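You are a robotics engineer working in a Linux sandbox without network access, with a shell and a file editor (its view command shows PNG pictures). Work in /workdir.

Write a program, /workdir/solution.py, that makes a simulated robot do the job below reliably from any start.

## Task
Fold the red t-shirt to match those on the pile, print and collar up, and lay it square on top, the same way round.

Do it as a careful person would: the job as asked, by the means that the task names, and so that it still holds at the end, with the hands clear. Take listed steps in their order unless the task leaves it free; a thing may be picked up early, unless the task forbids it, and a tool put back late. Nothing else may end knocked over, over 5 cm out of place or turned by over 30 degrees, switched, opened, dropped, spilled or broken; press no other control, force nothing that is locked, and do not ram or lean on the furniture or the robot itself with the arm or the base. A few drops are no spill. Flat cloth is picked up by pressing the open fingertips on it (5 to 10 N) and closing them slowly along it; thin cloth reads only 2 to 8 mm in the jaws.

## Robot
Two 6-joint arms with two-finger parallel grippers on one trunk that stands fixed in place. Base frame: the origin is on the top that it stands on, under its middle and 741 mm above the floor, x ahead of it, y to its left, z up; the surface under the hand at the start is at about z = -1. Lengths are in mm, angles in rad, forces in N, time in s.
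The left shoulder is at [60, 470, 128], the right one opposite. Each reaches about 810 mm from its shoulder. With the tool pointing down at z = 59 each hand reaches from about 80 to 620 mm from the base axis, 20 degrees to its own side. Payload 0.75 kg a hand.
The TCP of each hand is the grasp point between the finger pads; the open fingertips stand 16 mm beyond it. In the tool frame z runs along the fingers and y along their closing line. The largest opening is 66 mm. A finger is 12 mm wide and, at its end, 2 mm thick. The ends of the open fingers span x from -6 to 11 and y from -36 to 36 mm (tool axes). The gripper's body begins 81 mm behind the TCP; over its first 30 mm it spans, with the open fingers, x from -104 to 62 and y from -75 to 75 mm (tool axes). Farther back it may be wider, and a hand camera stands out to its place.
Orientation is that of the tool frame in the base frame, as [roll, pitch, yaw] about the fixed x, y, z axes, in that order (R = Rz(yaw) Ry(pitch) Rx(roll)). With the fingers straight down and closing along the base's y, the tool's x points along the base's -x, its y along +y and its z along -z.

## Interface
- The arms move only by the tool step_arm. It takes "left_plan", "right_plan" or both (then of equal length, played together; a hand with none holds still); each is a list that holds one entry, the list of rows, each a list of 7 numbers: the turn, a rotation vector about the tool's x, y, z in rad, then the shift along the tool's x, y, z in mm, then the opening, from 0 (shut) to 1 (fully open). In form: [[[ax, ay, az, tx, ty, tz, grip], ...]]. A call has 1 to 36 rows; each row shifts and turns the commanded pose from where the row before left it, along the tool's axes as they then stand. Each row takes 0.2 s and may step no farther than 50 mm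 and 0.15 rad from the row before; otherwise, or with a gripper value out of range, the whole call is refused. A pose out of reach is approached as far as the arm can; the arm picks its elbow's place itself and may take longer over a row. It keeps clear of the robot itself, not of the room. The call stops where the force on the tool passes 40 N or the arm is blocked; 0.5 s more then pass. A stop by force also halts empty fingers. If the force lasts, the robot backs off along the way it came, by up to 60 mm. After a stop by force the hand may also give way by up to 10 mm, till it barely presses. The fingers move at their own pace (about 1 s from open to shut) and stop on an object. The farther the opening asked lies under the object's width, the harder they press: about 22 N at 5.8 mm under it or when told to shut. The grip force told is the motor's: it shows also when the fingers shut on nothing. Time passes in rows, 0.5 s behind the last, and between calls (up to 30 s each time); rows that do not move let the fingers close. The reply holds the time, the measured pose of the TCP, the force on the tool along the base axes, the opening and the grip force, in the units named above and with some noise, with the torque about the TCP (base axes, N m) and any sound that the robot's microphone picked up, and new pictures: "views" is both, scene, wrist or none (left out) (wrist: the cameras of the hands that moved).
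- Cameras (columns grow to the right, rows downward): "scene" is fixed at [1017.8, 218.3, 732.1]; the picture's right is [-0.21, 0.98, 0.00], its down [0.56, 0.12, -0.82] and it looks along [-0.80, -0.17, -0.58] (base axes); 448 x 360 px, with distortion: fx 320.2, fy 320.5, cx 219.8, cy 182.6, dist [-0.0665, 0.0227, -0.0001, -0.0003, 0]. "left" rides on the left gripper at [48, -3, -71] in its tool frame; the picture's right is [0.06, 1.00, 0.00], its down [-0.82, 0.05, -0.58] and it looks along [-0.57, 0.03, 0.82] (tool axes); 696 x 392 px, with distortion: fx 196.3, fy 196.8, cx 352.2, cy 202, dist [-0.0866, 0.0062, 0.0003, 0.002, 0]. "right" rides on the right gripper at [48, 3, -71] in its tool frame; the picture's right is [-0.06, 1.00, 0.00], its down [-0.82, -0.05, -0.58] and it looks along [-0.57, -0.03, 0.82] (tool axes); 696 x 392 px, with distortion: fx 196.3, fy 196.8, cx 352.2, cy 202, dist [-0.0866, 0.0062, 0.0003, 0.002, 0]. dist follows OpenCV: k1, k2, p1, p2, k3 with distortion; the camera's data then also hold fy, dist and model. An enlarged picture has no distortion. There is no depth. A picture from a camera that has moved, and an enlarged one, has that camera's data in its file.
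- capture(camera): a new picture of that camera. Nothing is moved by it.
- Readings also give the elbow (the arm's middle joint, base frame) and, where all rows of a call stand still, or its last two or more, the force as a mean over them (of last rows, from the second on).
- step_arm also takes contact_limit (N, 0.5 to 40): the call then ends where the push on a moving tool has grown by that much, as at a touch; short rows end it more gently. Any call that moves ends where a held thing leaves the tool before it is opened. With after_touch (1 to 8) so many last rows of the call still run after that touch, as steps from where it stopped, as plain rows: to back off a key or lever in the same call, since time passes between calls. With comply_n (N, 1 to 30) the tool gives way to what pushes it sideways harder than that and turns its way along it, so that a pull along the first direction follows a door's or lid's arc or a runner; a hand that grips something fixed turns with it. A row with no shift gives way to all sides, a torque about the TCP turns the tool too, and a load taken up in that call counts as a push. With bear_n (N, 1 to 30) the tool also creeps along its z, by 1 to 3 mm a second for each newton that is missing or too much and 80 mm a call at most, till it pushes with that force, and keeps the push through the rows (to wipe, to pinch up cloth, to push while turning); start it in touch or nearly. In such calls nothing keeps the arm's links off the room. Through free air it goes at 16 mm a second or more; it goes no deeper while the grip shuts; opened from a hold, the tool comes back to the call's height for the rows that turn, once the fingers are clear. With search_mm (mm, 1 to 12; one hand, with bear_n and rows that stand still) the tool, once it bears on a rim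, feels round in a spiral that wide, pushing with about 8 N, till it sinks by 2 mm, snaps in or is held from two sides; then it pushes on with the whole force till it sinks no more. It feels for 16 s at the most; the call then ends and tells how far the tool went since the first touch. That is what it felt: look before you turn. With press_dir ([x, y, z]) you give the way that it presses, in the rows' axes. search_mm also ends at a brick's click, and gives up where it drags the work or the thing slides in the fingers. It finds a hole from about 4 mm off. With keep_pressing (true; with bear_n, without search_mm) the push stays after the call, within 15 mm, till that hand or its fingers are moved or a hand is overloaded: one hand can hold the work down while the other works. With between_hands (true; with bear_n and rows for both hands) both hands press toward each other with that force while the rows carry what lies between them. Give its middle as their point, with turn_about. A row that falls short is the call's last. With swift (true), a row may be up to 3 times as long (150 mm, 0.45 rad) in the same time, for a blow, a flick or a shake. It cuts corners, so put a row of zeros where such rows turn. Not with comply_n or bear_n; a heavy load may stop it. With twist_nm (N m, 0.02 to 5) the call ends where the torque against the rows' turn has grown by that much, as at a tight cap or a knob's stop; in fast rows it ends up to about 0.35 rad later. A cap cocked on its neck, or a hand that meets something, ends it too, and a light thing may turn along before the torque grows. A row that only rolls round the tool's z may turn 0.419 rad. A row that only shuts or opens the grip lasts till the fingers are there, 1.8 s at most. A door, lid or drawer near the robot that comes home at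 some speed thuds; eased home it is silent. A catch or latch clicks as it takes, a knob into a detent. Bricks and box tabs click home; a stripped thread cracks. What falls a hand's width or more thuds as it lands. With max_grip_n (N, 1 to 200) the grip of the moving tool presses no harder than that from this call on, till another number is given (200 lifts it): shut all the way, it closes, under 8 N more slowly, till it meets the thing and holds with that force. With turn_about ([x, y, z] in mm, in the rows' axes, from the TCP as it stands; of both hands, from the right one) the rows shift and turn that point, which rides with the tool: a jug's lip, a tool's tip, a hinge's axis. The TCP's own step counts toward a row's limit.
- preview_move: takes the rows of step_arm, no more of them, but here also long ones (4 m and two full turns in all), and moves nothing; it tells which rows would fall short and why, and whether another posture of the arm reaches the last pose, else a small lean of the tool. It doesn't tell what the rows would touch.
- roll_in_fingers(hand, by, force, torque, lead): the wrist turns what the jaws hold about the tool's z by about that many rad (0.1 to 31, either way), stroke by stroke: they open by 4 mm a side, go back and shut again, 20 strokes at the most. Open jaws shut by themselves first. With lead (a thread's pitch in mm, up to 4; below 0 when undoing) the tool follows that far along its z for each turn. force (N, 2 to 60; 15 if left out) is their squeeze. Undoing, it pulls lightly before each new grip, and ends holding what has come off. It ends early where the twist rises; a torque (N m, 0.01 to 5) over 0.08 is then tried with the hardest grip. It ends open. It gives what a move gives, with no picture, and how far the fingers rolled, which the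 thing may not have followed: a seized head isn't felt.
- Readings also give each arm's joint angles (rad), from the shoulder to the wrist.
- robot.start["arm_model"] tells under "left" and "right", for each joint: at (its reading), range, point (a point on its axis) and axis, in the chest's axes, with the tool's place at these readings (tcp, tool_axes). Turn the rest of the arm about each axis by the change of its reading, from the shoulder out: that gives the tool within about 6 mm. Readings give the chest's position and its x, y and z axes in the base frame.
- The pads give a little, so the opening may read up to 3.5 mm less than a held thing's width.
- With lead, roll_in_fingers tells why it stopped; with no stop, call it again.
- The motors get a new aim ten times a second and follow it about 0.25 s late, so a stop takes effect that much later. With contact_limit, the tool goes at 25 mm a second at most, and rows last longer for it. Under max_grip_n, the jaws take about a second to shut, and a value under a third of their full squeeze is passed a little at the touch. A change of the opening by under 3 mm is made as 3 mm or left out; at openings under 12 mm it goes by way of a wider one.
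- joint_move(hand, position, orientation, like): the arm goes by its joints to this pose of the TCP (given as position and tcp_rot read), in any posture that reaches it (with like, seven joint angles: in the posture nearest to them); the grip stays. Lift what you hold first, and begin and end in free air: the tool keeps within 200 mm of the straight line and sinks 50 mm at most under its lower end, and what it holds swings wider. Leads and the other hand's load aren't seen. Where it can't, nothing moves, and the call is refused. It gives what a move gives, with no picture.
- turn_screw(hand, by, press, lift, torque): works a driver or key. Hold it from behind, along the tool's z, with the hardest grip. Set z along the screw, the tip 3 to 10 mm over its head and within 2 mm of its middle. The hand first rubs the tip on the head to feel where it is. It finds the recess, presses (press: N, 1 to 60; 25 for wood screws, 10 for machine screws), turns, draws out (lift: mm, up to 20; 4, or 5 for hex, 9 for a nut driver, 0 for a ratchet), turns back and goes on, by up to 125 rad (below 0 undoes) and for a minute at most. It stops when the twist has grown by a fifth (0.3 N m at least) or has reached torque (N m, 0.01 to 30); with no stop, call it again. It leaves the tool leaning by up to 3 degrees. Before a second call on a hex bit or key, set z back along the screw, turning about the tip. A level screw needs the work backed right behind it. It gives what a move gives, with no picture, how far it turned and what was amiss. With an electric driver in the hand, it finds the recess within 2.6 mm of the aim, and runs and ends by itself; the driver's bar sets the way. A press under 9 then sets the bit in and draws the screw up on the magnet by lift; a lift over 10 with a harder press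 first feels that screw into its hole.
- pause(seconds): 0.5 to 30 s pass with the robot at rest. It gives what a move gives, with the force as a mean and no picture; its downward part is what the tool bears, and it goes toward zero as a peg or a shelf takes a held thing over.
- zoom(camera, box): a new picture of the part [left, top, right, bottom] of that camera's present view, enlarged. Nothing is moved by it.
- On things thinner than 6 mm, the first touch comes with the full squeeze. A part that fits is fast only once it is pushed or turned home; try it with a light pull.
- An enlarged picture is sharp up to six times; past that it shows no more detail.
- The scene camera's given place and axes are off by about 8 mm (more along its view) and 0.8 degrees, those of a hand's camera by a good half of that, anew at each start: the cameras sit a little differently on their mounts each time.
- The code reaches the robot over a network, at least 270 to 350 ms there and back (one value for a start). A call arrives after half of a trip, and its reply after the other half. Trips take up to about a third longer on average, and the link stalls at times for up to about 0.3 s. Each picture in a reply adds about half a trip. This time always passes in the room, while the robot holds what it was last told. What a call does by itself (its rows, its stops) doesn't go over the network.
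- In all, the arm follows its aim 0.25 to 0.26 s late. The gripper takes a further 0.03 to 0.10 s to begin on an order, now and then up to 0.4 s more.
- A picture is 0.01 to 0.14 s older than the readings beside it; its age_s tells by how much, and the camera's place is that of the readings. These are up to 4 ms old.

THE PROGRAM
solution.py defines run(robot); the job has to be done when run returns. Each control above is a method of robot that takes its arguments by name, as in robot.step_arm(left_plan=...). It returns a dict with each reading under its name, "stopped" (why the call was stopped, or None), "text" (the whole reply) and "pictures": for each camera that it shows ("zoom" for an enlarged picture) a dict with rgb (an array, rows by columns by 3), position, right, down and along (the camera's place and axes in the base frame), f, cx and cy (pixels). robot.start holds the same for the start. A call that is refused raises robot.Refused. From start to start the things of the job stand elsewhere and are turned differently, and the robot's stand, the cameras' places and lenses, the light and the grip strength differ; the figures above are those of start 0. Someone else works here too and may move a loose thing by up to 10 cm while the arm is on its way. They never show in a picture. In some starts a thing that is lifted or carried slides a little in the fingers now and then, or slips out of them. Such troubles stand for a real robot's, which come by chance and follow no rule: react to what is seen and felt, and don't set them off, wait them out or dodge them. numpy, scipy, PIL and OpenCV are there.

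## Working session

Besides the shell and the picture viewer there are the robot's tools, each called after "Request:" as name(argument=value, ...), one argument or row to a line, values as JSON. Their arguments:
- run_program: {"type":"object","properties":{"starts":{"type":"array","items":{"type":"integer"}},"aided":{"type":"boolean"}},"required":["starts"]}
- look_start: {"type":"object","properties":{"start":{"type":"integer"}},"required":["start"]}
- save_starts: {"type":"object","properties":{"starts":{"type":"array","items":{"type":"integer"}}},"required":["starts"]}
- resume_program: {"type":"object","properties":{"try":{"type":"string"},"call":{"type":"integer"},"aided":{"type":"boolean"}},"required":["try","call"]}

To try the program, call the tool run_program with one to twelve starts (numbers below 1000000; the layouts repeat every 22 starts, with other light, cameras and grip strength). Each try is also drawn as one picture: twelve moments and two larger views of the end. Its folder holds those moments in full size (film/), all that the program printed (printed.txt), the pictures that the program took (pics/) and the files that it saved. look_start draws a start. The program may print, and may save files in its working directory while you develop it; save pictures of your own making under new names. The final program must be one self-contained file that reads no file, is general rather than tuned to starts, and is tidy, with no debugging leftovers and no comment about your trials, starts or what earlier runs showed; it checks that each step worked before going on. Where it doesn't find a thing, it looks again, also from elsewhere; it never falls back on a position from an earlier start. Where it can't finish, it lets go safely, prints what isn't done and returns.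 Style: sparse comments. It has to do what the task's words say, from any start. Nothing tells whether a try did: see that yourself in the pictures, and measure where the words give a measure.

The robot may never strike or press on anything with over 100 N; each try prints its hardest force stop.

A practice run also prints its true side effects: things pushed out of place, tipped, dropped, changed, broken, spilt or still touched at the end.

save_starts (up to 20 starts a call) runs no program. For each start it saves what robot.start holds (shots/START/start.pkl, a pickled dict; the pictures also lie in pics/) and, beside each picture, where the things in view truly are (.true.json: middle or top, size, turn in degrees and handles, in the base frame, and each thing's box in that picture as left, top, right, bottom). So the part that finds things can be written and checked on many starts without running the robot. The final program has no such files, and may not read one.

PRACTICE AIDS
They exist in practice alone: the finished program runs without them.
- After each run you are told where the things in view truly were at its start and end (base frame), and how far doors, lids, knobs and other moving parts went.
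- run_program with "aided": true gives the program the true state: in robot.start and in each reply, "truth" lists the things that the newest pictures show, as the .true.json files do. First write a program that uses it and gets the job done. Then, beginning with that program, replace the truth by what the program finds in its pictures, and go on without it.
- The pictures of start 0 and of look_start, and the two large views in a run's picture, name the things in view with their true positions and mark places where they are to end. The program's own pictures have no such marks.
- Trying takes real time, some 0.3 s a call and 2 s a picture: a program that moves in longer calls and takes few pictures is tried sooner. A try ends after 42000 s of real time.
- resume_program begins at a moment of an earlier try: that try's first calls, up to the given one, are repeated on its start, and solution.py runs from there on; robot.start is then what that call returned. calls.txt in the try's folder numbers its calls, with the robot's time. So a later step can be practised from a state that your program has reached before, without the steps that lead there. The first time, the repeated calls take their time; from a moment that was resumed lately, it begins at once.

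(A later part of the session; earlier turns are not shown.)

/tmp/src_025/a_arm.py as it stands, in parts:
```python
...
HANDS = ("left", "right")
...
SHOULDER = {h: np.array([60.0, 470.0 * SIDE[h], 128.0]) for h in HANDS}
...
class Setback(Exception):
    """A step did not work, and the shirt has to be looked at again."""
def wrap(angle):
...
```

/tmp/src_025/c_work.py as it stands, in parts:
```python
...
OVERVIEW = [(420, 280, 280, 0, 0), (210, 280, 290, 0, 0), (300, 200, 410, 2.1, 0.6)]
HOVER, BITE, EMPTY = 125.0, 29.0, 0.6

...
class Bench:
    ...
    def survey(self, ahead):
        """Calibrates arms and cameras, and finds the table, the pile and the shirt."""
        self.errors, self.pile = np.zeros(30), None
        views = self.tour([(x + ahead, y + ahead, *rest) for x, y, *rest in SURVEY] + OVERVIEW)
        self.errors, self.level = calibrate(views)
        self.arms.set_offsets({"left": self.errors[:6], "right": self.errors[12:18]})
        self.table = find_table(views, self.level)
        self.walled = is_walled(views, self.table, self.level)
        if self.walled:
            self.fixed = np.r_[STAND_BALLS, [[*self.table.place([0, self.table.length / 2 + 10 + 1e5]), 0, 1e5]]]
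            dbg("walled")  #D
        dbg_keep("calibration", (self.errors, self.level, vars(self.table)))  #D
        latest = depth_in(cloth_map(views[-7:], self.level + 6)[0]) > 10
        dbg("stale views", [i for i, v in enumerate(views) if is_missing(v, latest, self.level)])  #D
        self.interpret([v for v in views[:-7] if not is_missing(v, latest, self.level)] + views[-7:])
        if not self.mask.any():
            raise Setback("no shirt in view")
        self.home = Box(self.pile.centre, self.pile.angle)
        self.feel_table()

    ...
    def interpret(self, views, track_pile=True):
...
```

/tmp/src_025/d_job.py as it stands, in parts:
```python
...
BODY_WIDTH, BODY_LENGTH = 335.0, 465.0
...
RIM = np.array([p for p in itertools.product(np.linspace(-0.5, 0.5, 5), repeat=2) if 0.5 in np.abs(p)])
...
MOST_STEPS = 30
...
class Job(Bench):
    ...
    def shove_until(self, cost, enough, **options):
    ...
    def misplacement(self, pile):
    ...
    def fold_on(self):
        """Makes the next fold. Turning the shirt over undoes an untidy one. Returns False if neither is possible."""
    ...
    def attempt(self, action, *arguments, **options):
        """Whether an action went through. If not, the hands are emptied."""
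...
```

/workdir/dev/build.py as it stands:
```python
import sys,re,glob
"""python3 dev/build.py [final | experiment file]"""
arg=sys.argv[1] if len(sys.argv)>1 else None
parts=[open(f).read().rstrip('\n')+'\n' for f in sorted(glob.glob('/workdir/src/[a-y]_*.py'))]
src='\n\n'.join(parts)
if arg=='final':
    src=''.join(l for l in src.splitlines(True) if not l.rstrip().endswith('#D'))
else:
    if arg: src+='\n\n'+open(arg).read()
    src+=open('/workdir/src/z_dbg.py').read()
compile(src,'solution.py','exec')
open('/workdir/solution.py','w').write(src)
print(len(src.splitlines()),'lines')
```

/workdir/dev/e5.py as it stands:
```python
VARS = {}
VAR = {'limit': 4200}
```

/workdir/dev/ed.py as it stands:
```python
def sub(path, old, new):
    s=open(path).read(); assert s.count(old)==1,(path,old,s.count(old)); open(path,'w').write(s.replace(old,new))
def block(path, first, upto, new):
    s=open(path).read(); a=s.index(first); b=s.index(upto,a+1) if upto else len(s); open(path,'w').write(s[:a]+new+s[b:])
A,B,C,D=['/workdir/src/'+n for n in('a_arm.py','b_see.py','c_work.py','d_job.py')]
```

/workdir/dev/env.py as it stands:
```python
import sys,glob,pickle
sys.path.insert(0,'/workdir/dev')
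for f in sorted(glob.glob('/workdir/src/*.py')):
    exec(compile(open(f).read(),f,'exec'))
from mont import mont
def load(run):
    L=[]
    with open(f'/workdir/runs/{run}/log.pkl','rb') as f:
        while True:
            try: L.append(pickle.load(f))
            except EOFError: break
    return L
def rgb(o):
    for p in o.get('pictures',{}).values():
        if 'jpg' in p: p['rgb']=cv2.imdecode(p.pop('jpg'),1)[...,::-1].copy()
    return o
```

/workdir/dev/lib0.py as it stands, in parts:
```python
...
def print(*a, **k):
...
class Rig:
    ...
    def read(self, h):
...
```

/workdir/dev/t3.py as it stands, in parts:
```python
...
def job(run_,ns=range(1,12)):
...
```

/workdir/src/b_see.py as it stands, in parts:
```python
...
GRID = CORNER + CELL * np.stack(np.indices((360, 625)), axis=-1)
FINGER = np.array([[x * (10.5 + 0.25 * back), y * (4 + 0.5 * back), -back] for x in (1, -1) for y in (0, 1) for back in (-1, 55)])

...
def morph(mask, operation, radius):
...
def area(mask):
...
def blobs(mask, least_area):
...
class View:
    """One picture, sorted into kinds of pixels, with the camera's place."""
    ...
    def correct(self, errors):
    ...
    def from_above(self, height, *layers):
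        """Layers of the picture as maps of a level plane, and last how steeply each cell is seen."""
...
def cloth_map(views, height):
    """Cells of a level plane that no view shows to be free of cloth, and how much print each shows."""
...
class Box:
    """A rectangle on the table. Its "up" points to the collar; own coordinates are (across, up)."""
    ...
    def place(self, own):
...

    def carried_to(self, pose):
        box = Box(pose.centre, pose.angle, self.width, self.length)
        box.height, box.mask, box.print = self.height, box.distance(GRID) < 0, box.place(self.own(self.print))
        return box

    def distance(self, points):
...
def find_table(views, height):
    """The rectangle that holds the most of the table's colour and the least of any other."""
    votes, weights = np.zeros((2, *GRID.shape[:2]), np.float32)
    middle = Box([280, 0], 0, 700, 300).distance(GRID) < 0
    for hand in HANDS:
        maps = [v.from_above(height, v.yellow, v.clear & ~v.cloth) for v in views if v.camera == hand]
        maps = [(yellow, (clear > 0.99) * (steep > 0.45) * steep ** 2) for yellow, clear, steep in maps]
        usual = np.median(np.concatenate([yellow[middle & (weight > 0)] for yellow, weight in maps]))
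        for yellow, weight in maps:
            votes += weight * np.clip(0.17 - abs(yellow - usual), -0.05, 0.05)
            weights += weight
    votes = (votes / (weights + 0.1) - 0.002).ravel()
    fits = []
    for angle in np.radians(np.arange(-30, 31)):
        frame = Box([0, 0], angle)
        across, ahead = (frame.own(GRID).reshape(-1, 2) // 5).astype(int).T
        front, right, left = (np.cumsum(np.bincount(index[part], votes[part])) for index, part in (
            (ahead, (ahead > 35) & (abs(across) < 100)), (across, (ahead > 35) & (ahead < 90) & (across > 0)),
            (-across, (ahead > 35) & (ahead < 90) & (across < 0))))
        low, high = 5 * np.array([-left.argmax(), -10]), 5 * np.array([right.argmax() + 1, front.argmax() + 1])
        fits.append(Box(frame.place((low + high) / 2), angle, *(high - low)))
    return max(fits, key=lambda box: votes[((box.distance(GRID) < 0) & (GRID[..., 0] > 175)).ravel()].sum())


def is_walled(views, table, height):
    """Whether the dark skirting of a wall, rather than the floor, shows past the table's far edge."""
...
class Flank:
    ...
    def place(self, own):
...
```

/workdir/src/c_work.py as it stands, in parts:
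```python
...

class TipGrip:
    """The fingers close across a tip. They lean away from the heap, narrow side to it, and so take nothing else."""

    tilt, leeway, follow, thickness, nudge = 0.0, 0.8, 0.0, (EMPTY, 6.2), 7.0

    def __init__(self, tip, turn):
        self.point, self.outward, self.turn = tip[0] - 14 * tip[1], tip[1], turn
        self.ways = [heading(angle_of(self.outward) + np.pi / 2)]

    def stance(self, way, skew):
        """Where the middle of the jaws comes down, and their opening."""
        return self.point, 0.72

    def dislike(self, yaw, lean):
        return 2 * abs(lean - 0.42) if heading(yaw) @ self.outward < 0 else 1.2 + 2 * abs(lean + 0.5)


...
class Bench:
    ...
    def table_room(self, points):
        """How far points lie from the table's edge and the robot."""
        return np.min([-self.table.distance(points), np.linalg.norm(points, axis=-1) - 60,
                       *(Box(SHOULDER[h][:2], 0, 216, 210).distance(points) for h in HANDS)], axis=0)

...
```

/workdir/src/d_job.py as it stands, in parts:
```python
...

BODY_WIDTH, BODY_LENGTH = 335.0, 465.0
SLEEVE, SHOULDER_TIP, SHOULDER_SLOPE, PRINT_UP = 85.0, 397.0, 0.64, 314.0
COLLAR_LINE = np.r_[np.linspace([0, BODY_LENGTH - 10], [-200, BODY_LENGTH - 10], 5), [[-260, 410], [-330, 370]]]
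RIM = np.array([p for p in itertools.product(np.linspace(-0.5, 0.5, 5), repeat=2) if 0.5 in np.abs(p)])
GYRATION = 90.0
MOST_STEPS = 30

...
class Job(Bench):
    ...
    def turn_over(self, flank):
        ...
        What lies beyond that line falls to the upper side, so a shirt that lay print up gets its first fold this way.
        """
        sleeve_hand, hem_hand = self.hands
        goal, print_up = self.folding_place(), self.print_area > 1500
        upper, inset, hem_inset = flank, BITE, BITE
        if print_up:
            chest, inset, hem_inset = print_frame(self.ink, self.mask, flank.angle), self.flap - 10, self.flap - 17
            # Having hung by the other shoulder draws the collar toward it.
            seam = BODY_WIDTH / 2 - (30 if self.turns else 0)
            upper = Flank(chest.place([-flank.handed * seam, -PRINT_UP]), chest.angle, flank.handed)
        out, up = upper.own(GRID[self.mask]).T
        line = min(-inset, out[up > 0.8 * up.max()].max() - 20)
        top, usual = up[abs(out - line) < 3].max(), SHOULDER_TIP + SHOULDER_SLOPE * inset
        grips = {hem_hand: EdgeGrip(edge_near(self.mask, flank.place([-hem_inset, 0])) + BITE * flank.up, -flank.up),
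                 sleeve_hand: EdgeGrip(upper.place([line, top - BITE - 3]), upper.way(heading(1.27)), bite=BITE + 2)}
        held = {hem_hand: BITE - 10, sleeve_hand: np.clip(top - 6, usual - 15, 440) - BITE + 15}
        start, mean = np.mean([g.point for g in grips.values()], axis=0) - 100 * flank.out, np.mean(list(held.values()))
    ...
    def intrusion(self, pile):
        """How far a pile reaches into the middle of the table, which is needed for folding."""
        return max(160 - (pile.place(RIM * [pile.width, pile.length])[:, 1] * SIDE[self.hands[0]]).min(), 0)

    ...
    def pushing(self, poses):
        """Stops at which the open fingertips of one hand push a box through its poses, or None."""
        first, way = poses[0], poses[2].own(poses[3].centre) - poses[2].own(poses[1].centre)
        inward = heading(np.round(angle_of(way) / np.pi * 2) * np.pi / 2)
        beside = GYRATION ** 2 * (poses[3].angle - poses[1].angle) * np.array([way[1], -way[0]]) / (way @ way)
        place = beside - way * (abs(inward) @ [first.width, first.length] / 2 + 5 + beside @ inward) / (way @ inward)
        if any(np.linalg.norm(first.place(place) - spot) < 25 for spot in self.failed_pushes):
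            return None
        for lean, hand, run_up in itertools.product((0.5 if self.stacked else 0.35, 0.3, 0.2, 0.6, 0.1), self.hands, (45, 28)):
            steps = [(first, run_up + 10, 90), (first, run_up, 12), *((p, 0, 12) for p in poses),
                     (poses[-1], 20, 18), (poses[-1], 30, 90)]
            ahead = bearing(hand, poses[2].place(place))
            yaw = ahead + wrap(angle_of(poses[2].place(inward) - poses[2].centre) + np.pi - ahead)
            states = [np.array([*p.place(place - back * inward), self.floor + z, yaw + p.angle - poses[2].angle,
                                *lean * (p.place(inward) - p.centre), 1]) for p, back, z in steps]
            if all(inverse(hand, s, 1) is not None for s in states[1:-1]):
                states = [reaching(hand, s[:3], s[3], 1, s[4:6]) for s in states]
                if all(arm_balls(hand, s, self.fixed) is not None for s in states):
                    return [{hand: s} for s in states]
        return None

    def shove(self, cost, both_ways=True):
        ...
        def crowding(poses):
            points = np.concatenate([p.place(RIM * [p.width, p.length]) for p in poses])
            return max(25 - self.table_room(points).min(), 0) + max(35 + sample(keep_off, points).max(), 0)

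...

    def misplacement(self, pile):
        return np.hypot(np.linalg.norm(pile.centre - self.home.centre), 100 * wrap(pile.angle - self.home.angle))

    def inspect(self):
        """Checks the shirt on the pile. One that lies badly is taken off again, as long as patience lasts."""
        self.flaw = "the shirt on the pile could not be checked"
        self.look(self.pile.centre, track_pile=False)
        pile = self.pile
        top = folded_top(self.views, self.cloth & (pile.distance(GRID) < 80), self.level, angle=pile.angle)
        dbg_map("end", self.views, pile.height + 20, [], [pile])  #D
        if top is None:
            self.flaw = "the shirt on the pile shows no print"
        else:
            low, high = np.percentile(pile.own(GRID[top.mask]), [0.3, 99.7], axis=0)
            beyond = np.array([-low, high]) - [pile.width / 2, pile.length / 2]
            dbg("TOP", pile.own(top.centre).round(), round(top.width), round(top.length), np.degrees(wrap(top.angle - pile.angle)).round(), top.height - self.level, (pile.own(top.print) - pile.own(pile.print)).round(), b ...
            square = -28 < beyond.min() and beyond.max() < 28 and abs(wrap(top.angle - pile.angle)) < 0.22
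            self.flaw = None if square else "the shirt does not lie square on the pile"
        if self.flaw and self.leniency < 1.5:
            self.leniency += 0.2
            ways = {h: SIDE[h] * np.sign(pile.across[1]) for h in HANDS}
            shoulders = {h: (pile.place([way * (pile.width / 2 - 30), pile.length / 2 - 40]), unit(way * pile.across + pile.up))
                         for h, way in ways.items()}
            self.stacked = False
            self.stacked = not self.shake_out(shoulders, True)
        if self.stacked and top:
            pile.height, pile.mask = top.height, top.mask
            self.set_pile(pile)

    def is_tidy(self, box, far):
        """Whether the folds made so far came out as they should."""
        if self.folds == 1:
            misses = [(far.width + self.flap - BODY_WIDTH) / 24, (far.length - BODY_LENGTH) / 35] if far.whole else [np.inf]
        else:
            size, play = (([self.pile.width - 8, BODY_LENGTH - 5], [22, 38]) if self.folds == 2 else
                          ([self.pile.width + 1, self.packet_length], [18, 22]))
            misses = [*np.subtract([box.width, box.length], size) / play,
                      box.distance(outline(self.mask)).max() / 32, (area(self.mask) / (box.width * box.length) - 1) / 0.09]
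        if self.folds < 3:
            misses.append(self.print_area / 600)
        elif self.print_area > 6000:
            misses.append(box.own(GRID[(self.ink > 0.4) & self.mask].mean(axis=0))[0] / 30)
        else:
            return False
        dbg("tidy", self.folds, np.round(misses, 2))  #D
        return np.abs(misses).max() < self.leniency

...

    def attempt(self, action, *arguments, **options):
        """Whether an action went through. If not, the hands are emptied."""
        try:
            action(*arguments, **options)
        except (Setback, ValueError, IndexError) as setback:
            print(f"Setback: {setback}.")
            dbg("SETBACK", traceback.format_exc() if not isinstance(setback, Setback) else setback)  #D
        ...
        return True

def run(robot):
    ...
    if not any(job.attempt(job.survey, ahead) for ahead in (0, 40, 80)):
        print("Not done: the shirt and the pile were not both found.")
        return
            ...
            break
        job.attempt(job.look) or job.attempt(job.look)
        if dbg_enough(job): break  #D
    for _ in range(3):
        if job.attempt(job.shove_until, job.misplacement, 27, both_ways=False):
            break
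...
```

View /workdir/pics/a.png

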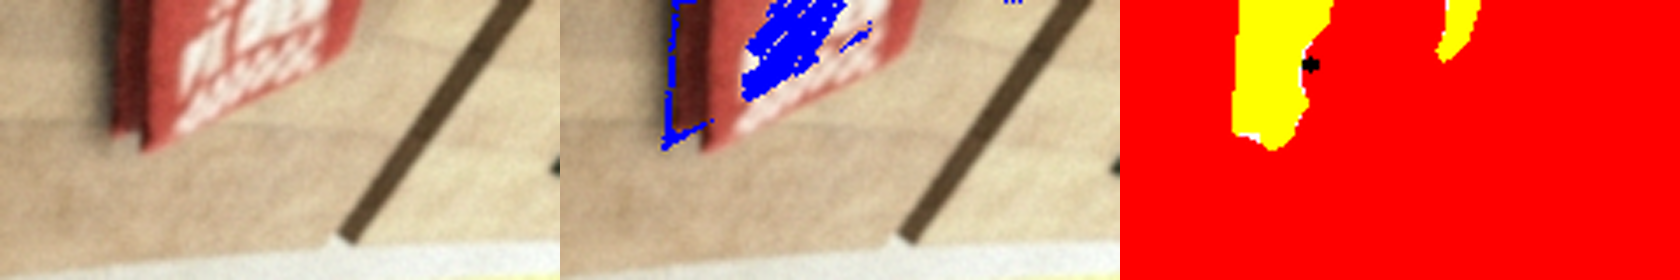

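```bash
cd /workdir && cat > dev/q23.py <<'E'
exec(open('/workdir/dev/t3.py').read().split("if __name")[0])
dbg=lambda *a:None; dbg_map=lambda *a:None
for d in sys.argv[1:]:
    L=load(d[5:]); errors,level=[l[2] for l in L if l[1]=='calibration'][-1][:2]; out=[]
    for m in pickle.load(open(d+'/masks.pkl','rb'))[1:]:
        V=[View(c,o).correct(errors) for n,what,kw,o in L if m['n']-2<=n<=m['n'] and o for c in rgb(o)['pictures']]
        p=Box(m['pile']['centre'],m['pile']['angle'],m['pile']['width'],m['pile']['length'])
        r=blobs(morph(cloth_map(V,level+6)[0]&(p.distance(GRID)>12),cv2.MORPH_OPEN,8),12000)
        if r: out.append((m['stage'][:7],int(area(r[0]&~m['mask'])),int(area(~r[0]&m['mask']))))
    print(d[5:],[o for o in out if o[1]+o[2]>60])
E
timeout 570 python3 dev/q23.py $(ls -d runs/02[45]_*/masks.pkl | sed 's/.masks.pkl//')
```

```text
024_start770 [('shake_o', 1693, 0)]
024_start772 []
024_start775 [('shake_o', 1450, 0)]
024_start778 [('shake_o', 2712, 0)]
024_start779 []
024_start780 [('shake_o', 2481, 0)]
024_start783 []
024_start784 [('shake_o', 2450, 0)]
024_start785 [('shake_o', 2175, 0)]
024_start786 [('shake_o', 1681, 0)]
024_start787 [('shake_o', 2587, 0)]
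024_start789 [('shake_o', 1562, 0)]
025_start881 [('shake_o', 2118, 0)]
025_start883 [('shake_o', 2275, 0)]
025_start884 [('shake_o', 1906, 0)]
025_start886 [('shake_o', 2112, 0)]
025_start887 [('shake_o', 1931, 0)]
025_start891 [('shake_o', 1931, 0)]
025_start892 []
025_start893 []
025_start898 [('shake_o', 1756, 0)]
025_start900 [('shake_o', 1937, 0)]
```

```bash
cd /workdir && cp /tmp/src_025/b_see.py src/b_see.py && ls -d runs/*start560 runs/*start1176 2>/dev/null; cat > /tmp/e.py <<'E'
exec(open('/workdir/dev/ed.py').read())
# table colour from wood only
block(B,'''    middle = Box([280, 0], 0, 700, 300)''','''    votes = (votes / (weights''','''    middle = Box([280, 0], 0, 700, 300).distance(GRID) < 0
    for hand in HANDS:
        maps = [v.from_above(height, v.yellow, v.wood, v.clear & ~v.cloth) for v in views if v.camera == hand]
        maps = [(yellow, wood, (clear > 0.99) * (steep > 0.45) * steep ** 2) for yellow, wood, clear, steep in maps]
        usual = np.median(np.concatenate([yellow[middle & (wood * weight > 0)] for yellow, wood, weight in maps]))
        for yellow, _, weight in maps:
            votes += weight * np.clip(0.17 - abs(yellow - usual), -0.05, 0.05)
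            weights += weight
''')
sub(D,"(30 if self.turns else 0)","(18 if self.turns else 0)")
sub(D,"mean(axis=0))[0] / 30)","mean(axis=0))[0] / 26)")
sub(D,'''steps = [(first, run_up + 10, 90), (first, run_up, 12), *((p, 0, 12) for p in poses),
                     (poses[-1], 20, 18), (poses[-1], 30, 90)]''','''steps = [(first, run_up + 10, 90), (first, run_up, 9), *((p, 0, z) for p, z in zip(poses, (11, 14, 16, 17, 18))),
                     (poses[-1], 20, 21), (poses[-1], 30, 90)]''')
sub(D,'''"""Stops at which the open fingertips of one hand push a box through its poses, or None."""''','''"""Stops at which open fingertips push a box through its poses, or None. They rise, so as not to wedge it."""''')
sub(D,'''    def inspect(self):''','''    def put_pile_back(self):
        """Slides the pile to near where it stood, but not so near the robot that the shirt could touch it."""
        def cost(pile):
            return self.misplacement(pile) + 1.5 * max(22 - robot_room(pile.rim()).min(), 0)

        self.shove_until(cost, 31, both_ways=False)

    def inspect(self):''')
sub(D,"job.attempt(job.shove_until, job.misplacement, 27, both_ways=False)","job.attempt(job.put_pile_back)")
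sub(D,"(pile.place(RIM * [pile.width, pile.length])[:, 1] *","(pile.rim()[:, 1] *")
sub(D,"[p.place(RIM * [p.width, p.length]) for p in poses]","[p.rim() for p in poses]")
sub(D,'''RIM = np.array([p for p in itertools.product(np.linspace(-0.5, 0.5, 5), repeat=2) if 0.5 in np.abs(p)])
''','')
sub(B,'''FINGER = np''','''RIM = np.array([p for p in itertools.product(np.linspace(-0.5, 0.5, 5), repeat=2) if 0.5 in np.abs(p)])
FINGER = np''')
sub(B,'''    def carried_to(self''','''    def rim(self):
        return self.place(RIM * [self.width, self.length])

    def carried_to(self''')
sub(C,'''        return np.min([-self.table.distance(points), np.linalg.norm(points, axis=-1) - 60,
                       *(Box(SHOULDER[h][:2], 0, 216, 210).distance(points) for h in HANDS)], axis=0)''','''        return np.minimum(-self.table.distance(points), robot_room(points))''')
sub(C,'''class TipGrip:''','''def robot_room(points):
    """How far points lie from the trunk and from the arms' base plates."""
    return np.min([np.linalg.norm(points, axis=-1) - 60, *(Box(SHOULDER[h][:2], 0, 216, 210).distance(points) for h in HANDS)], axis=0)


class TipGrip:''')
sub(D,'''    def attempt(self, action, *arguments, **options):''','''    def attempt(self, action, *arguments):''')
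sub(D,"action(*arguments, **options)","action(*arguments)")
E
python3 /tmp/e.py; cat > dev/q24.py <<'E'
exec(open('/workdir/dev/t3.py').read().split("if __name")[0])
import re
for d in sys.argv[1:]:
    L=load(d[5:]); c=[l[2] for l in L if l[1]=='calibration'][0]; errors,level=c[:2]
    V=[View(c,o).correct(errors) for n,what,kw,o in L if 1<=n<=11 and o for c in rgb(o)['pictures']]
    t=find_table(V,level); o=c[2]
    f=[l for l in open(d+'/verbose.txt') if l.startswith('felt')][0]
    print(d[5:],round(t.length-50),round(t.width),round(np.degrees(t.angle)),'old',round(o['length']-50),round(o['width']),round(np.degrees(o['angle'])),is_walled(V,t,level),re.findall(r'\(([-\d.]+)\)',f),end=' | ')
E
python3 dev/q24.py runs/025_* runs/024_* runs/*start560
```

```text
runs/017_start560
025_start881 530 1495 5 old 530 1495 5 False ['1.2', '-0.0'] | 025_start883 600 1510 -1 old 600 1510 -1 False ['-1.8', '-2.3'] | 025_start884 510 1590 6 old 510 1590 6 False ['-0.7', '-0.1'] | 025_start886 510 1500 1 old 510 1500 1 False ['-3.3', '-2.3'] | 025_start887 565 1485 -2 old 565 1485 -2 False ['-1.2', '-2.0'] | 025_start889 270 725 -4 old 760 1570 -1 False ['-6.7', '-8.7'] | 025_start891 575 1330 4 old 575 1330 4 False ['-2.4', '-1.4'] | 025_start892 590 1340 0 old 595 1340 0 False ['-3.4', '-1.5'] | 025_start893 675 1475 -4 old 675 1475 -4 True ['-1.3', '-3.3'] | 025_start898 555 1520 3 old 555 1520 3 False ['1.3', '-0.4'] | 025_start900 560 1465 3 old 560 1465 3 False ['1.2', '-1.1'] | 025_start901 565 1455 1 old 565 1455 1 False ['1.0', '-0.4'] | 024_start770 600 1500 -1 old 600 1500 -1 False ['-0.4', '-1.1'] | 024_start772 550 1375 -6 old 550 1375 -6 False ['-0.7', '-1.4'] | 024_start775 520 1495 3 old 520 1495 3 False ['1.3', '-1.8'] | 024_start778 520 1355 -6 old 520 1355 -6 False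 ['-0.3', '-1.2'] | 024_start779 675 1495 1 old 675 1495 1 True ['-1.4', '-3.3'] | 024_start780 575 1340 1 old 575 1340 1 False ['-1.5', '0.5'] | 024_start783 675 1485 -5 old 675 1485 -5 True ['-1.5', '-2.7'] | 024_start784 485 1500 1 old 485 1500 1 False ['1.3', '2.2'] | 024_start785 585 1350 1 old 585 1350 1 False ['-2.6', '0.8'] | 024_start786 555 1480 -1 old 555 1480 -1 False ['-2.3', '-2.4'] | 024_start787 535 1445 -5 old 535 1445 -5 False ['-3.1', '-1.7'] | 024_start789 505 1510 3 old 505 1510 3 False ['-2.9', '-1.5'] | 017_start560 425 1490 1 old 425 1490 1 False ['-0.4', '0.6'] | 
```

```bash
cd /workdir && grep -E "^(shake_out|spread_out|turn_over|fold_side|draw_in|tidy|SETB|TOP|no plan|look)" runs/017_start560/verbose.txt | cut -c1-130; python3 dev/stages.py 17 6 320 560; cat > /tmp/e.py <<'E'
exec(open('/workdir/dev/ed.py').read())
sub(C,'''        self.walled = is_walled(''','''        if self.table.distance(np.array([BODY_WIDTH + 40, 0])) > 0:
            raise Setback("the table ahead is too short to spread a shirt on")
        self.walled = is_walled(''')
sub(D,'''BODY_WIDTH, BODY_LENGTH = 335.0, 465.0
''','')
sub(C,'''HOVER, BITE''','''BODY_WIDTH, BODY_LENGTH = 335.0, 465.0
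HOVER, BITE''')
block(D,'''        print("Not done: the shirt and the pile were''','''        job.attempt(job.look) or''','''        print("Not done: the shirt, the pile or room to fold was not found.")
        return
    setbacks = 0
    for _ in range(MOST_STEPS):
        setbacks = 0 if job.attempt(job.next_step) else setbacks + 1
        if job.stacked or setbacks == MOST_SETBACKS:
            break
''')
sub(D,"MOST_STEPS = 30","MOST_STEPS, MOST_SETBACKS = 30, 6")
E
python3 /tmp/e.py
```

```text
look 11 area 28125.0 pile [162. 227.] -170.0 204 220 36 [ -1. -58.]
look 22 area 29800.0 pile [234. 237.] -174.0 205 223 36 [ -1. -58.]
shake_out [ 97.5 -67.5] -0.0 90 190
look 33 area 102818.75 pile [234. 237.] -174.0 205 222 36 [ -1. -57.]
spread_out [ 90.  -37.5] -0.0 330 147 279
look 43 area 115256.25 pile [234. 237.] -174.0 205 222 36 [ -1. -57.]
turn_over -49 [ 210. -405.] 102.0 248 55 443 429
no plan (1456, [('right', [400.0, 80.0], 26), ('left', [117.0, 73.0], 56)]) 
turn_over -49 [ 210. -405.] 102.0 248 20 443 429
no plan (1456, [('right', [400.0, 80.0], 26), ('left', [117.0, 73.0], 56)]) 
turn_over -49 [ 210. -405.] 102.0 248 -20 443 429
no plan (1456, [('right', [400.0, 80.0], 26), ('left', [117.0, 73.0], 56)]) 
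shake_out [ 97.5 -67.5] -0.0 90 284
no plan (3756, [('left', [69.0, 16.0], 23), ('right', [172.0, -248.0], 164)]) 
draw_in [ 162.5 -262.5] [ 380. -220.]
look 52 area 93775.0 pile [234. 237.] -174.0 205 222 36 [ -1. -57.]
spread_out [ 90.  -37.5] -0.0 330 142 287
look 66 area 113812.5 pile [234. 237.] -174.0 205 222 36 [ -1. -57.]
shake_out [ 97.5 -67.5] -0.0 90 204
no plan (2148, [('left', [128.0, 97.0], 27), ('right', [87.0, -103.0], 174)]) 
draw_in [  70. -105.] [ 380. -180.]
look 75 area 79318.75 pile [233. 237.] -174.0 205 222 36 [ -1. -57.]
shake_out [ 97.5 -67.5] -0.0 90 370
look 86 area 122425.0 pile [234. 237.] -174.0 205 223 36 [ -1. -57.]
shake_out [ 97.5 -67.5] -0.0 90 420
look 97 area 113425.0 pile [233. 237.] -174.0 205 222 36 [ -1. -58.]
spread_out [ 90.  -37.5] -0.0 330 145 283
look 107 area 110881.25 pile [233. 237.] -174.0 205 222 36 [ -1. -58.]
turn_over -56 [ 210. -405.] 102.0 248 55 441 429
no plan (775, [('right', [393.0, 85.0], 25), ('left', [120.0, 98.0], 31)]) 
turn_over -56 [ 210. -405.] 102.0 248 20 441 429
no plan (775, [('right', [393.0, 85.0], 25), ('left', [120.0, 98.0], 31)]) 
turn_over -56 [ 210. -405.] 102.0 248 -20 441 429
no plan (775, [('right', [393.0, 85.0], 25), ('left', [120.0, 98.0], 31)]) 
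shake_out [ 97.5 -67.5] -0.0 90 300
SETBACK the right hand does not hold the cloth
look 119 area 43531.25 pile [234. 236.] -174.0 205 223 36 [  0. -57.]
shake_out [ 97.5 -67.5] -0.0 91 257
no plan (23368, [('left', [180.0, 75.0], 140), ('right', [361.0, -108.0], 186)]) 
draw_in [ 377.5 -105. ] [ 330. -210.]
look 129 area 44575.0 pile [235. 235.] -174.0 205 224 36 [  0. -57.]
look 137 area 43831.25 pile [160. 229.] -169.0 204 221 36 [ -2. -57.]
```

View /workdir/pics/a.png

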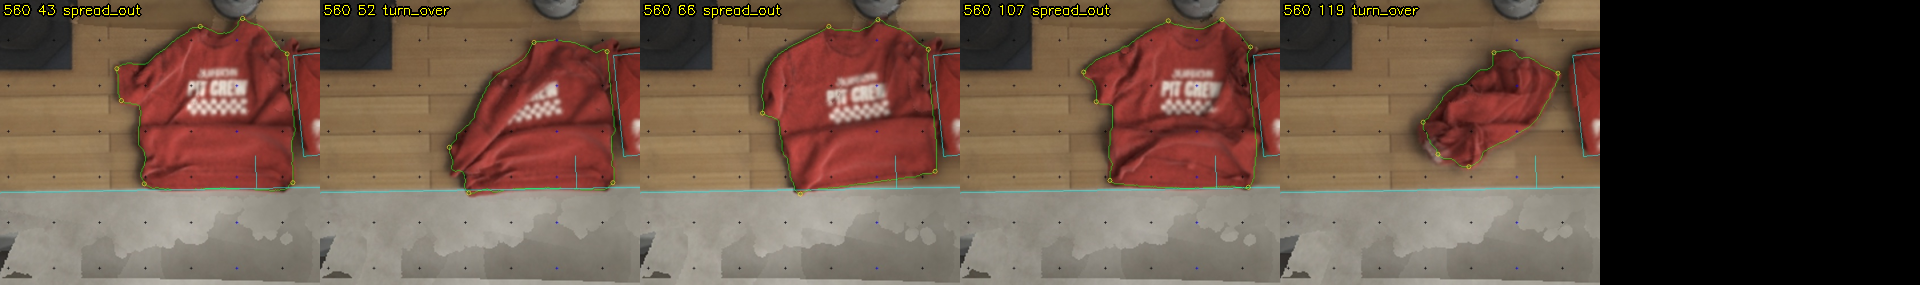

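```bash
cd /workdir && cat dev/all6.sh; cat dev/t6.py; cat > dev/q25.py <<'E'
exec(open('/workdir/dev/t3.py').read().split("if __name")[0])
dbg_move=lambda *a:None; dbg_map=lambda *a:None
dbg=lambda *a:print(*a)
j=job('017_start560')
for n in (43,107):
    j.interpret(j.get((n-2,n-1,n))); j.collar_way=np.pi; j.folds=0
    print(j.fold_on())
E
python3 dev/q25.py 2>&1 | cut -c1-250
```

```text
cd /workdir; python3 dev/t6.py 110 111 113 114 116 117 119 121 2>&1 | cut -c1-250 > /tmp/o1 & python3 dev/t6.py 122 123 128 129 14 16 5 61 2>&1 | cut -c1-250 > /tmp/o2; wait; cat /tmp/o1 /tmp/o2
"""plan all steps on ideal shapes"""
exec(open('/workdir/dev/env.py').read()); exec(open('/workdir/dev/fake.py').read())
C=pickle.load(open('/workdir/dev/cache.pkl','rb'))
dbg_move=lambda *a:None; dbg_map=lambda *a:None
Job.check_unmoved=lambda *a:None
def box(d):
    b=Box([0,0],0); b.print=np.zeros(2); vars(b).update(d); return b
def poly(P):
    m=np.zeros(GRID.shape[:2],np.uint8); cv2.fillPoly(m,[np.round((np.array(P)-CORNER)/CELL)[:,::-1].astype(np.int32)],1); return m>0
last=[None]; _dbg=dbg
LANES=[]
def dbg(*a):
    if a[0] in('shake_out','spread_out','turn_over','fold_in_half'): LANES.append(a if a[0]!='turn_over' else (a[0],)+a[2:])
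    if a[0]=='shove': last[0]=a[4],np.radians(a[5])
    if a[0]=='no plan' and len(a)>2 or '-v' in sys.argv: _dbg(*a)
def moved(j,at=None):
    p=Box(*last[0],j.pile.width,j.pile.length); p.height=j.pile.height; p.mask=j.pile.mask; p.print=p.centre; j.set_pile(p); R.append('push')
Job.look=moved
class NoView:
    ink=cloth=clear=None
    def from_above(self,h,*l): return [np.zeros(GRID.shape[:2],np.float32)]*(len(l)+1)
Job.pictures=lambda j:[NoView()]
for k,c in C.items():
    if [a for a in sys.argv[1:] if a!='-v'] and k not in sys.argv[1:]: continue
    t=time.time()
    j=Job(Fake(c['start'])); j.level=j.floor=c['level']; j.table=box(c['table']); j.walled=c['pile']['centre'][1]<0; j.views=[]; j.fixed=np.r_[STAND_BALLS,[[*j.table.place([0,j.table.length/2+10+1e5]),0,1e5]]] if c['pile']['centre'][1]<0 else STAND_BALLS; j.set_pile(box(c['pile'])); j.mask=c['mask']; j.ink=0*j.mask; j.home=Box(j.pile.centre,j.pile.angle)
    far=lambda a: flank_of(j.mask,fit_box(j.mask,a),-side); R=[]; ok=lambda n,v: R.append(n if v else n.upper()+'-FAILS')
    side=SIDE[j.hands[0]]; LANES.clear()
    j.clear_folding_place(); ok('shake',j.shake_out(c['pair'],False))
    l=LANES[0]; l=Flank(l[1],np.radians(l[2]),side)
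    j.mask=poly(l.place([(-172,0),(172,0),(172,215),(245,300),(225,320),(-225,320),(-245,300),(-172,215)]))
    ok('spread',any(j.spread_out(f) for f in flanks(j.mask,j.mask&False)))
    l=LANES[-1]; n=l[3]; l=Flank(l[1],np.radians(l[2]),side)
    H=np.array([(62,0),(225,85),(200,165),(160,160),(172,n)]); m=poly(l.place(np.r_[H,H[::-1]*[-1,1]]))
    for name,ink in (('turnUP',1),('turnDOWN',0)):
        j.mask=m; j.ink=ink*1.0*(poly(l.place([[-80,110],[80,110],[80,140],[-80,140]]))|poly(l.place([[-80,160],[80,160],[80,190],[-80,190]]))); F=[far(l.angle+np.pi)]
        j.clear_folding_place(); ok(name,F and j.turn_over(F[0]))
    g=j.folding_place(); g=Flank(g.place([30,0]),g.angle,g.handed); j.mask=poly(g.place([[-30,0],[-30,412],[-110,465],[-235,465],[-435,338],[-383,258],[-345,290],[-345,0]])); j.ink=1.0*poly(g.place([[-252,280],[-92,280],[-92,350],[-252,350]]))
    ok('again',j.turn_over(far(g.angle)))
    g=j.folding_place(); g=Flank(g.place([70,0]),g.angle,g.handed)
    j.mask=poly(g.place([[-75,0],[-75,442],[-110,465],[-235,465],[-435,338],[-383,258],[-345,290],[-345,0]]))
    ok('side',j.fold_side(far(g.angle)))
    j.mask=poly(g.place([[-70,0],[-70,440],[-110,465],[-235,465],[-275,440],[-275,0]]))
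    j.ink=0*j.ink; ok('unstrip',j.turn_over(far(g.angle)))
    ok('half',any(j.fold_in_half(fit_box(j.mask,side*np.pi/2),hs,0) for hs in (j.hands,)))
    e=LANES[-1][-2]-70
    j.mask=poly(g.place([[-70,e],[-70,e+240],[-275,e+240],[-275,e]]))
    j.collar_way=g.angle+np.pi; ok('unpack',any(j.shake_out(p,True) for p in j.tip_pairs()[:2]))
    j.shove_until(j.awkwardness,30)
    P,PA,AW=j.pile.centre,j.pile.angle,j.awkwardness(j.pile)
    ok('stack',j.stack(fit_box(j.mask,-side*np.pi/2)))
    pile=j.pile; ways = {h: SIDE[h] * np.sign(pile.across[1]) for h in HANDS}
    ok('off',j.shake_out({h: (pile.place([way * (pile.width / 2 - 30), pile.length / 2 - 40]), unit(way * pile.across + pile.up)) for h, way in ways.items()},True))
    j.mask=j.mask&False; j.stacked=True
    j.shove_until(j.misplacement,32,both_ways=False)
    print('#####',k,j.home.centre.round(),*[(l[1].round().astype(int).tolist(),*map(int,l[2:5 if l[0][1] in 'pu' else 4])) for l in LANES[:3]],e+55,round(reach(j.hands[0],g.place([-87,e+50]))),*R,P.round(),round(np.degrees(PA)),round(AW),round(j.misplacement(j.pile)),j.arms.reply['t'],round(time.time()-t),flush=True)
look 0 area 28125.0 pile [162. 227.] -170.0 204 220 36 [ -1. -58.]
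look 0 area 115400.0 pile [162. 227.] -170.0 204 220 36 [ -1. -58.]
box 0 [253. -49.] 182.0 337 348 ink 10543.75 far {'corner': [428.71, 122.21], 'angle': 3.13, 'width': 330.29, 'length': 374.78, 'whole': 0.0}
turn_over -60 [ 210. -405.] 102.0 213 55 453 436
plan 1.13 0 [] {'right': [419.99, 70.11, -2.55, 1.56, -0.05, 0.5, 0.62], 'left': [86.29, 67.93, -2.55, 1.29, 0.06, -0.02, 0.65]}
True
look 0 area 122618.75 pile [162. 227.] -170.0 204 220 36 [ -1. -58.]
box 0 [249. -38.] 195.0 337 321 ink 16118.75 far {'corner': [337.11, 347.19], 'angle': 3.4, 'whole': 0.0}
False
```

```bash
cd /workdir && sed -i 's/j.shove_until(j.misplacement,32,both_ways=False)/j.put_pile_back()/' dev/t6.py && sh dev/all6.sh | sed 's/(.*)//' | cut -c1-200; python3 dev/build.py dev/e5.py; rm -rf /tmp/src_026; cp -r src /tmp/src_026; ls runs/025_start881 runs/025_start881/film | tr '\n' ' '; df -h /workdir | tail -1
```

```text
##### 110 [289. 250.]  275 622 shake spread turnUP turnDOWN again side unstrip half unpack stack off [289. 250.] 169 1 0 258.9 12
##### 111 [ 267. -225.]  295 602 push SHAKE-FAILS spread turnUP turnDOWN again side unstrip half unpack stack off push [ 288. -280.] 16 12 12 253.1 14
##### 113 [394. 347.]  295 602 shake spread turnUP turnDOWN again side unstrip half unpack push stack off push [391. 230.] -205 7 1 287.7 15
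##### 114 [318. 112.]  295 602 push shake spread turnUP turnDOWN again side unstrip half unpack stack off push [304. 262.] 180 19 1 281.8 14
##### 116 [192. 261.]  295 602 shake spread turnUP turnDOWN again side unstrip half unpack stack off [192. 261.] -153 38 0 259.7 16
##### 117 [355. 222.]  295 602 push shake spread turnUP turnDOWN again side unstrip half unpack push stack off [347. 236.] -188 6 44 280.7 15
##### 119 [ 212. -262.]  295 602 shake spread turnUP turnDOWN again side unstrip half unpack stack OFF-FAILS [ 212. -262.] -15 15 0 233.7 11
##### 121 [322. 454.]  295 602 shake spread turnUP turnDOWN again side unstrip half unpack push stack off push [310. 244.] 174 0 2 287.4 14
##### 122 [352. 446.]  305 601 shake spread turnUP turnDOWN again side unstrip half unpack push stack off push [298. 259.] 170 1 2 286.3 16
##### 123 [ 199. -198.]  280 617 push shake spread turnUP turnDOWN again side unstrip half unpack stack off push [ 307. -247.] 2 0 2 281.6 14
##### 128 [295. 276.]  295 602 shake spread turnUP turnDOWN again side unstrip half unpack push stack off push [309. 233.] -177 0 10 281.5 14
##### 129 [276. 197.]  285 612 push shake spread turnUP turnDOWN again side unstrip half unpack stack off push [274. 257.] -169 13 1 277.8 13
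##### 14 [225. 198.]  305 599 push shake spread turnUP turnDOWN again side unstrip half unpack push stack off push [291. 267.] 160 2 6 294.9 15
##### 16 [351. 289.]  295 602 shake spread turnUP turnDOWN again side unstrip half unpack push stack off push [327. 250.] 160 0 1 281.9 14
##### 5 [261. 221.]  280 617 push shake spread turnUP turnDOWN again side unstrip half unpack stack off push [303. 237.] -180 0 1 280.4 13
##### 61 [334. 327.]  295 602 shake spread turnUP turnDOWN again side unstrip half unpack push stack off push [309. 257.] 167 2 1 280.6 14
1755 lines
runs/025_start881: calls.txt film film.png log.pkl m011_look.jpg m023_look.jpg m024_hover.jpg m034_look.jpg m044_look.jpg m045_hover.jpg m054_look.jpg m063_look.jpg m064_hover.jpg m073_look.jpg m074_hover.jpg m082_look.jpg m084_hover.jpg m088_drawn.jpg m093_look.jpg m102_look.jpg m103_hover.jpg m117_end.jpg m117_look.jpg m126_look.jpg masks.pkl pics printed.txt solution.py verbose.txt  runs/025_start881/film: 00_0s.png 01_48s.png 02_92s.png 03_132s.png 04_177s.png 05_236s.png 06_302s.png 07_366s.png 08_440s.png 09_460s.png 10_491s.png 11_507s.png /dev/vda        252G   16G   66G  19% /
```

```bash
cd /workdir && cat > /tmp/e.py <<'E'
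exec(open('/workdir/dev/ed.py').read())
block(D,'''    def misplacement(self, pile):''','''    def inspect(self):''','''    def misplacement(self, pile, slack=1):
        return np.hypot(np.linalg.norm(pile.centre - self.home.centre) / slack, 100 * wrap(pile.angle - self.home.angle))

    def put_pile_back(self):
        """Slides the pile to where it stood, short of touching the robot. Turning it on the spot takes a detour."""
        for slack in (1, 5, 1):
            self.shove_until(lambda pile: self.misplacement(pile, slack) + 1.5 * max(22 - robot_room(pile.rim()).min(), 0),
                             31, both_ways=False)

''')
E
python3 /tmp/e.py; python3 dev/t6.py 117 | sed 's/(.*)//' | cut -c1-200; python3 dev/build.py dev/e5.py; rm -rf /tmp/src_026; cp -r src /tmp/src_026; wc -l src/*
```

```text
##### 117 [355. 222.]  295 602 push shake spread turnUP turnDOWN again side unstrip half unpack push stack off push push [347. 236.] -188 6 4 299.9 15
1754 lines
  295 src/a_arm.py
  399 src/b_see.py
  326 src/c_work.py
  587 src/d_job.py
  139 src/z_dbg.py
 1746 total
```

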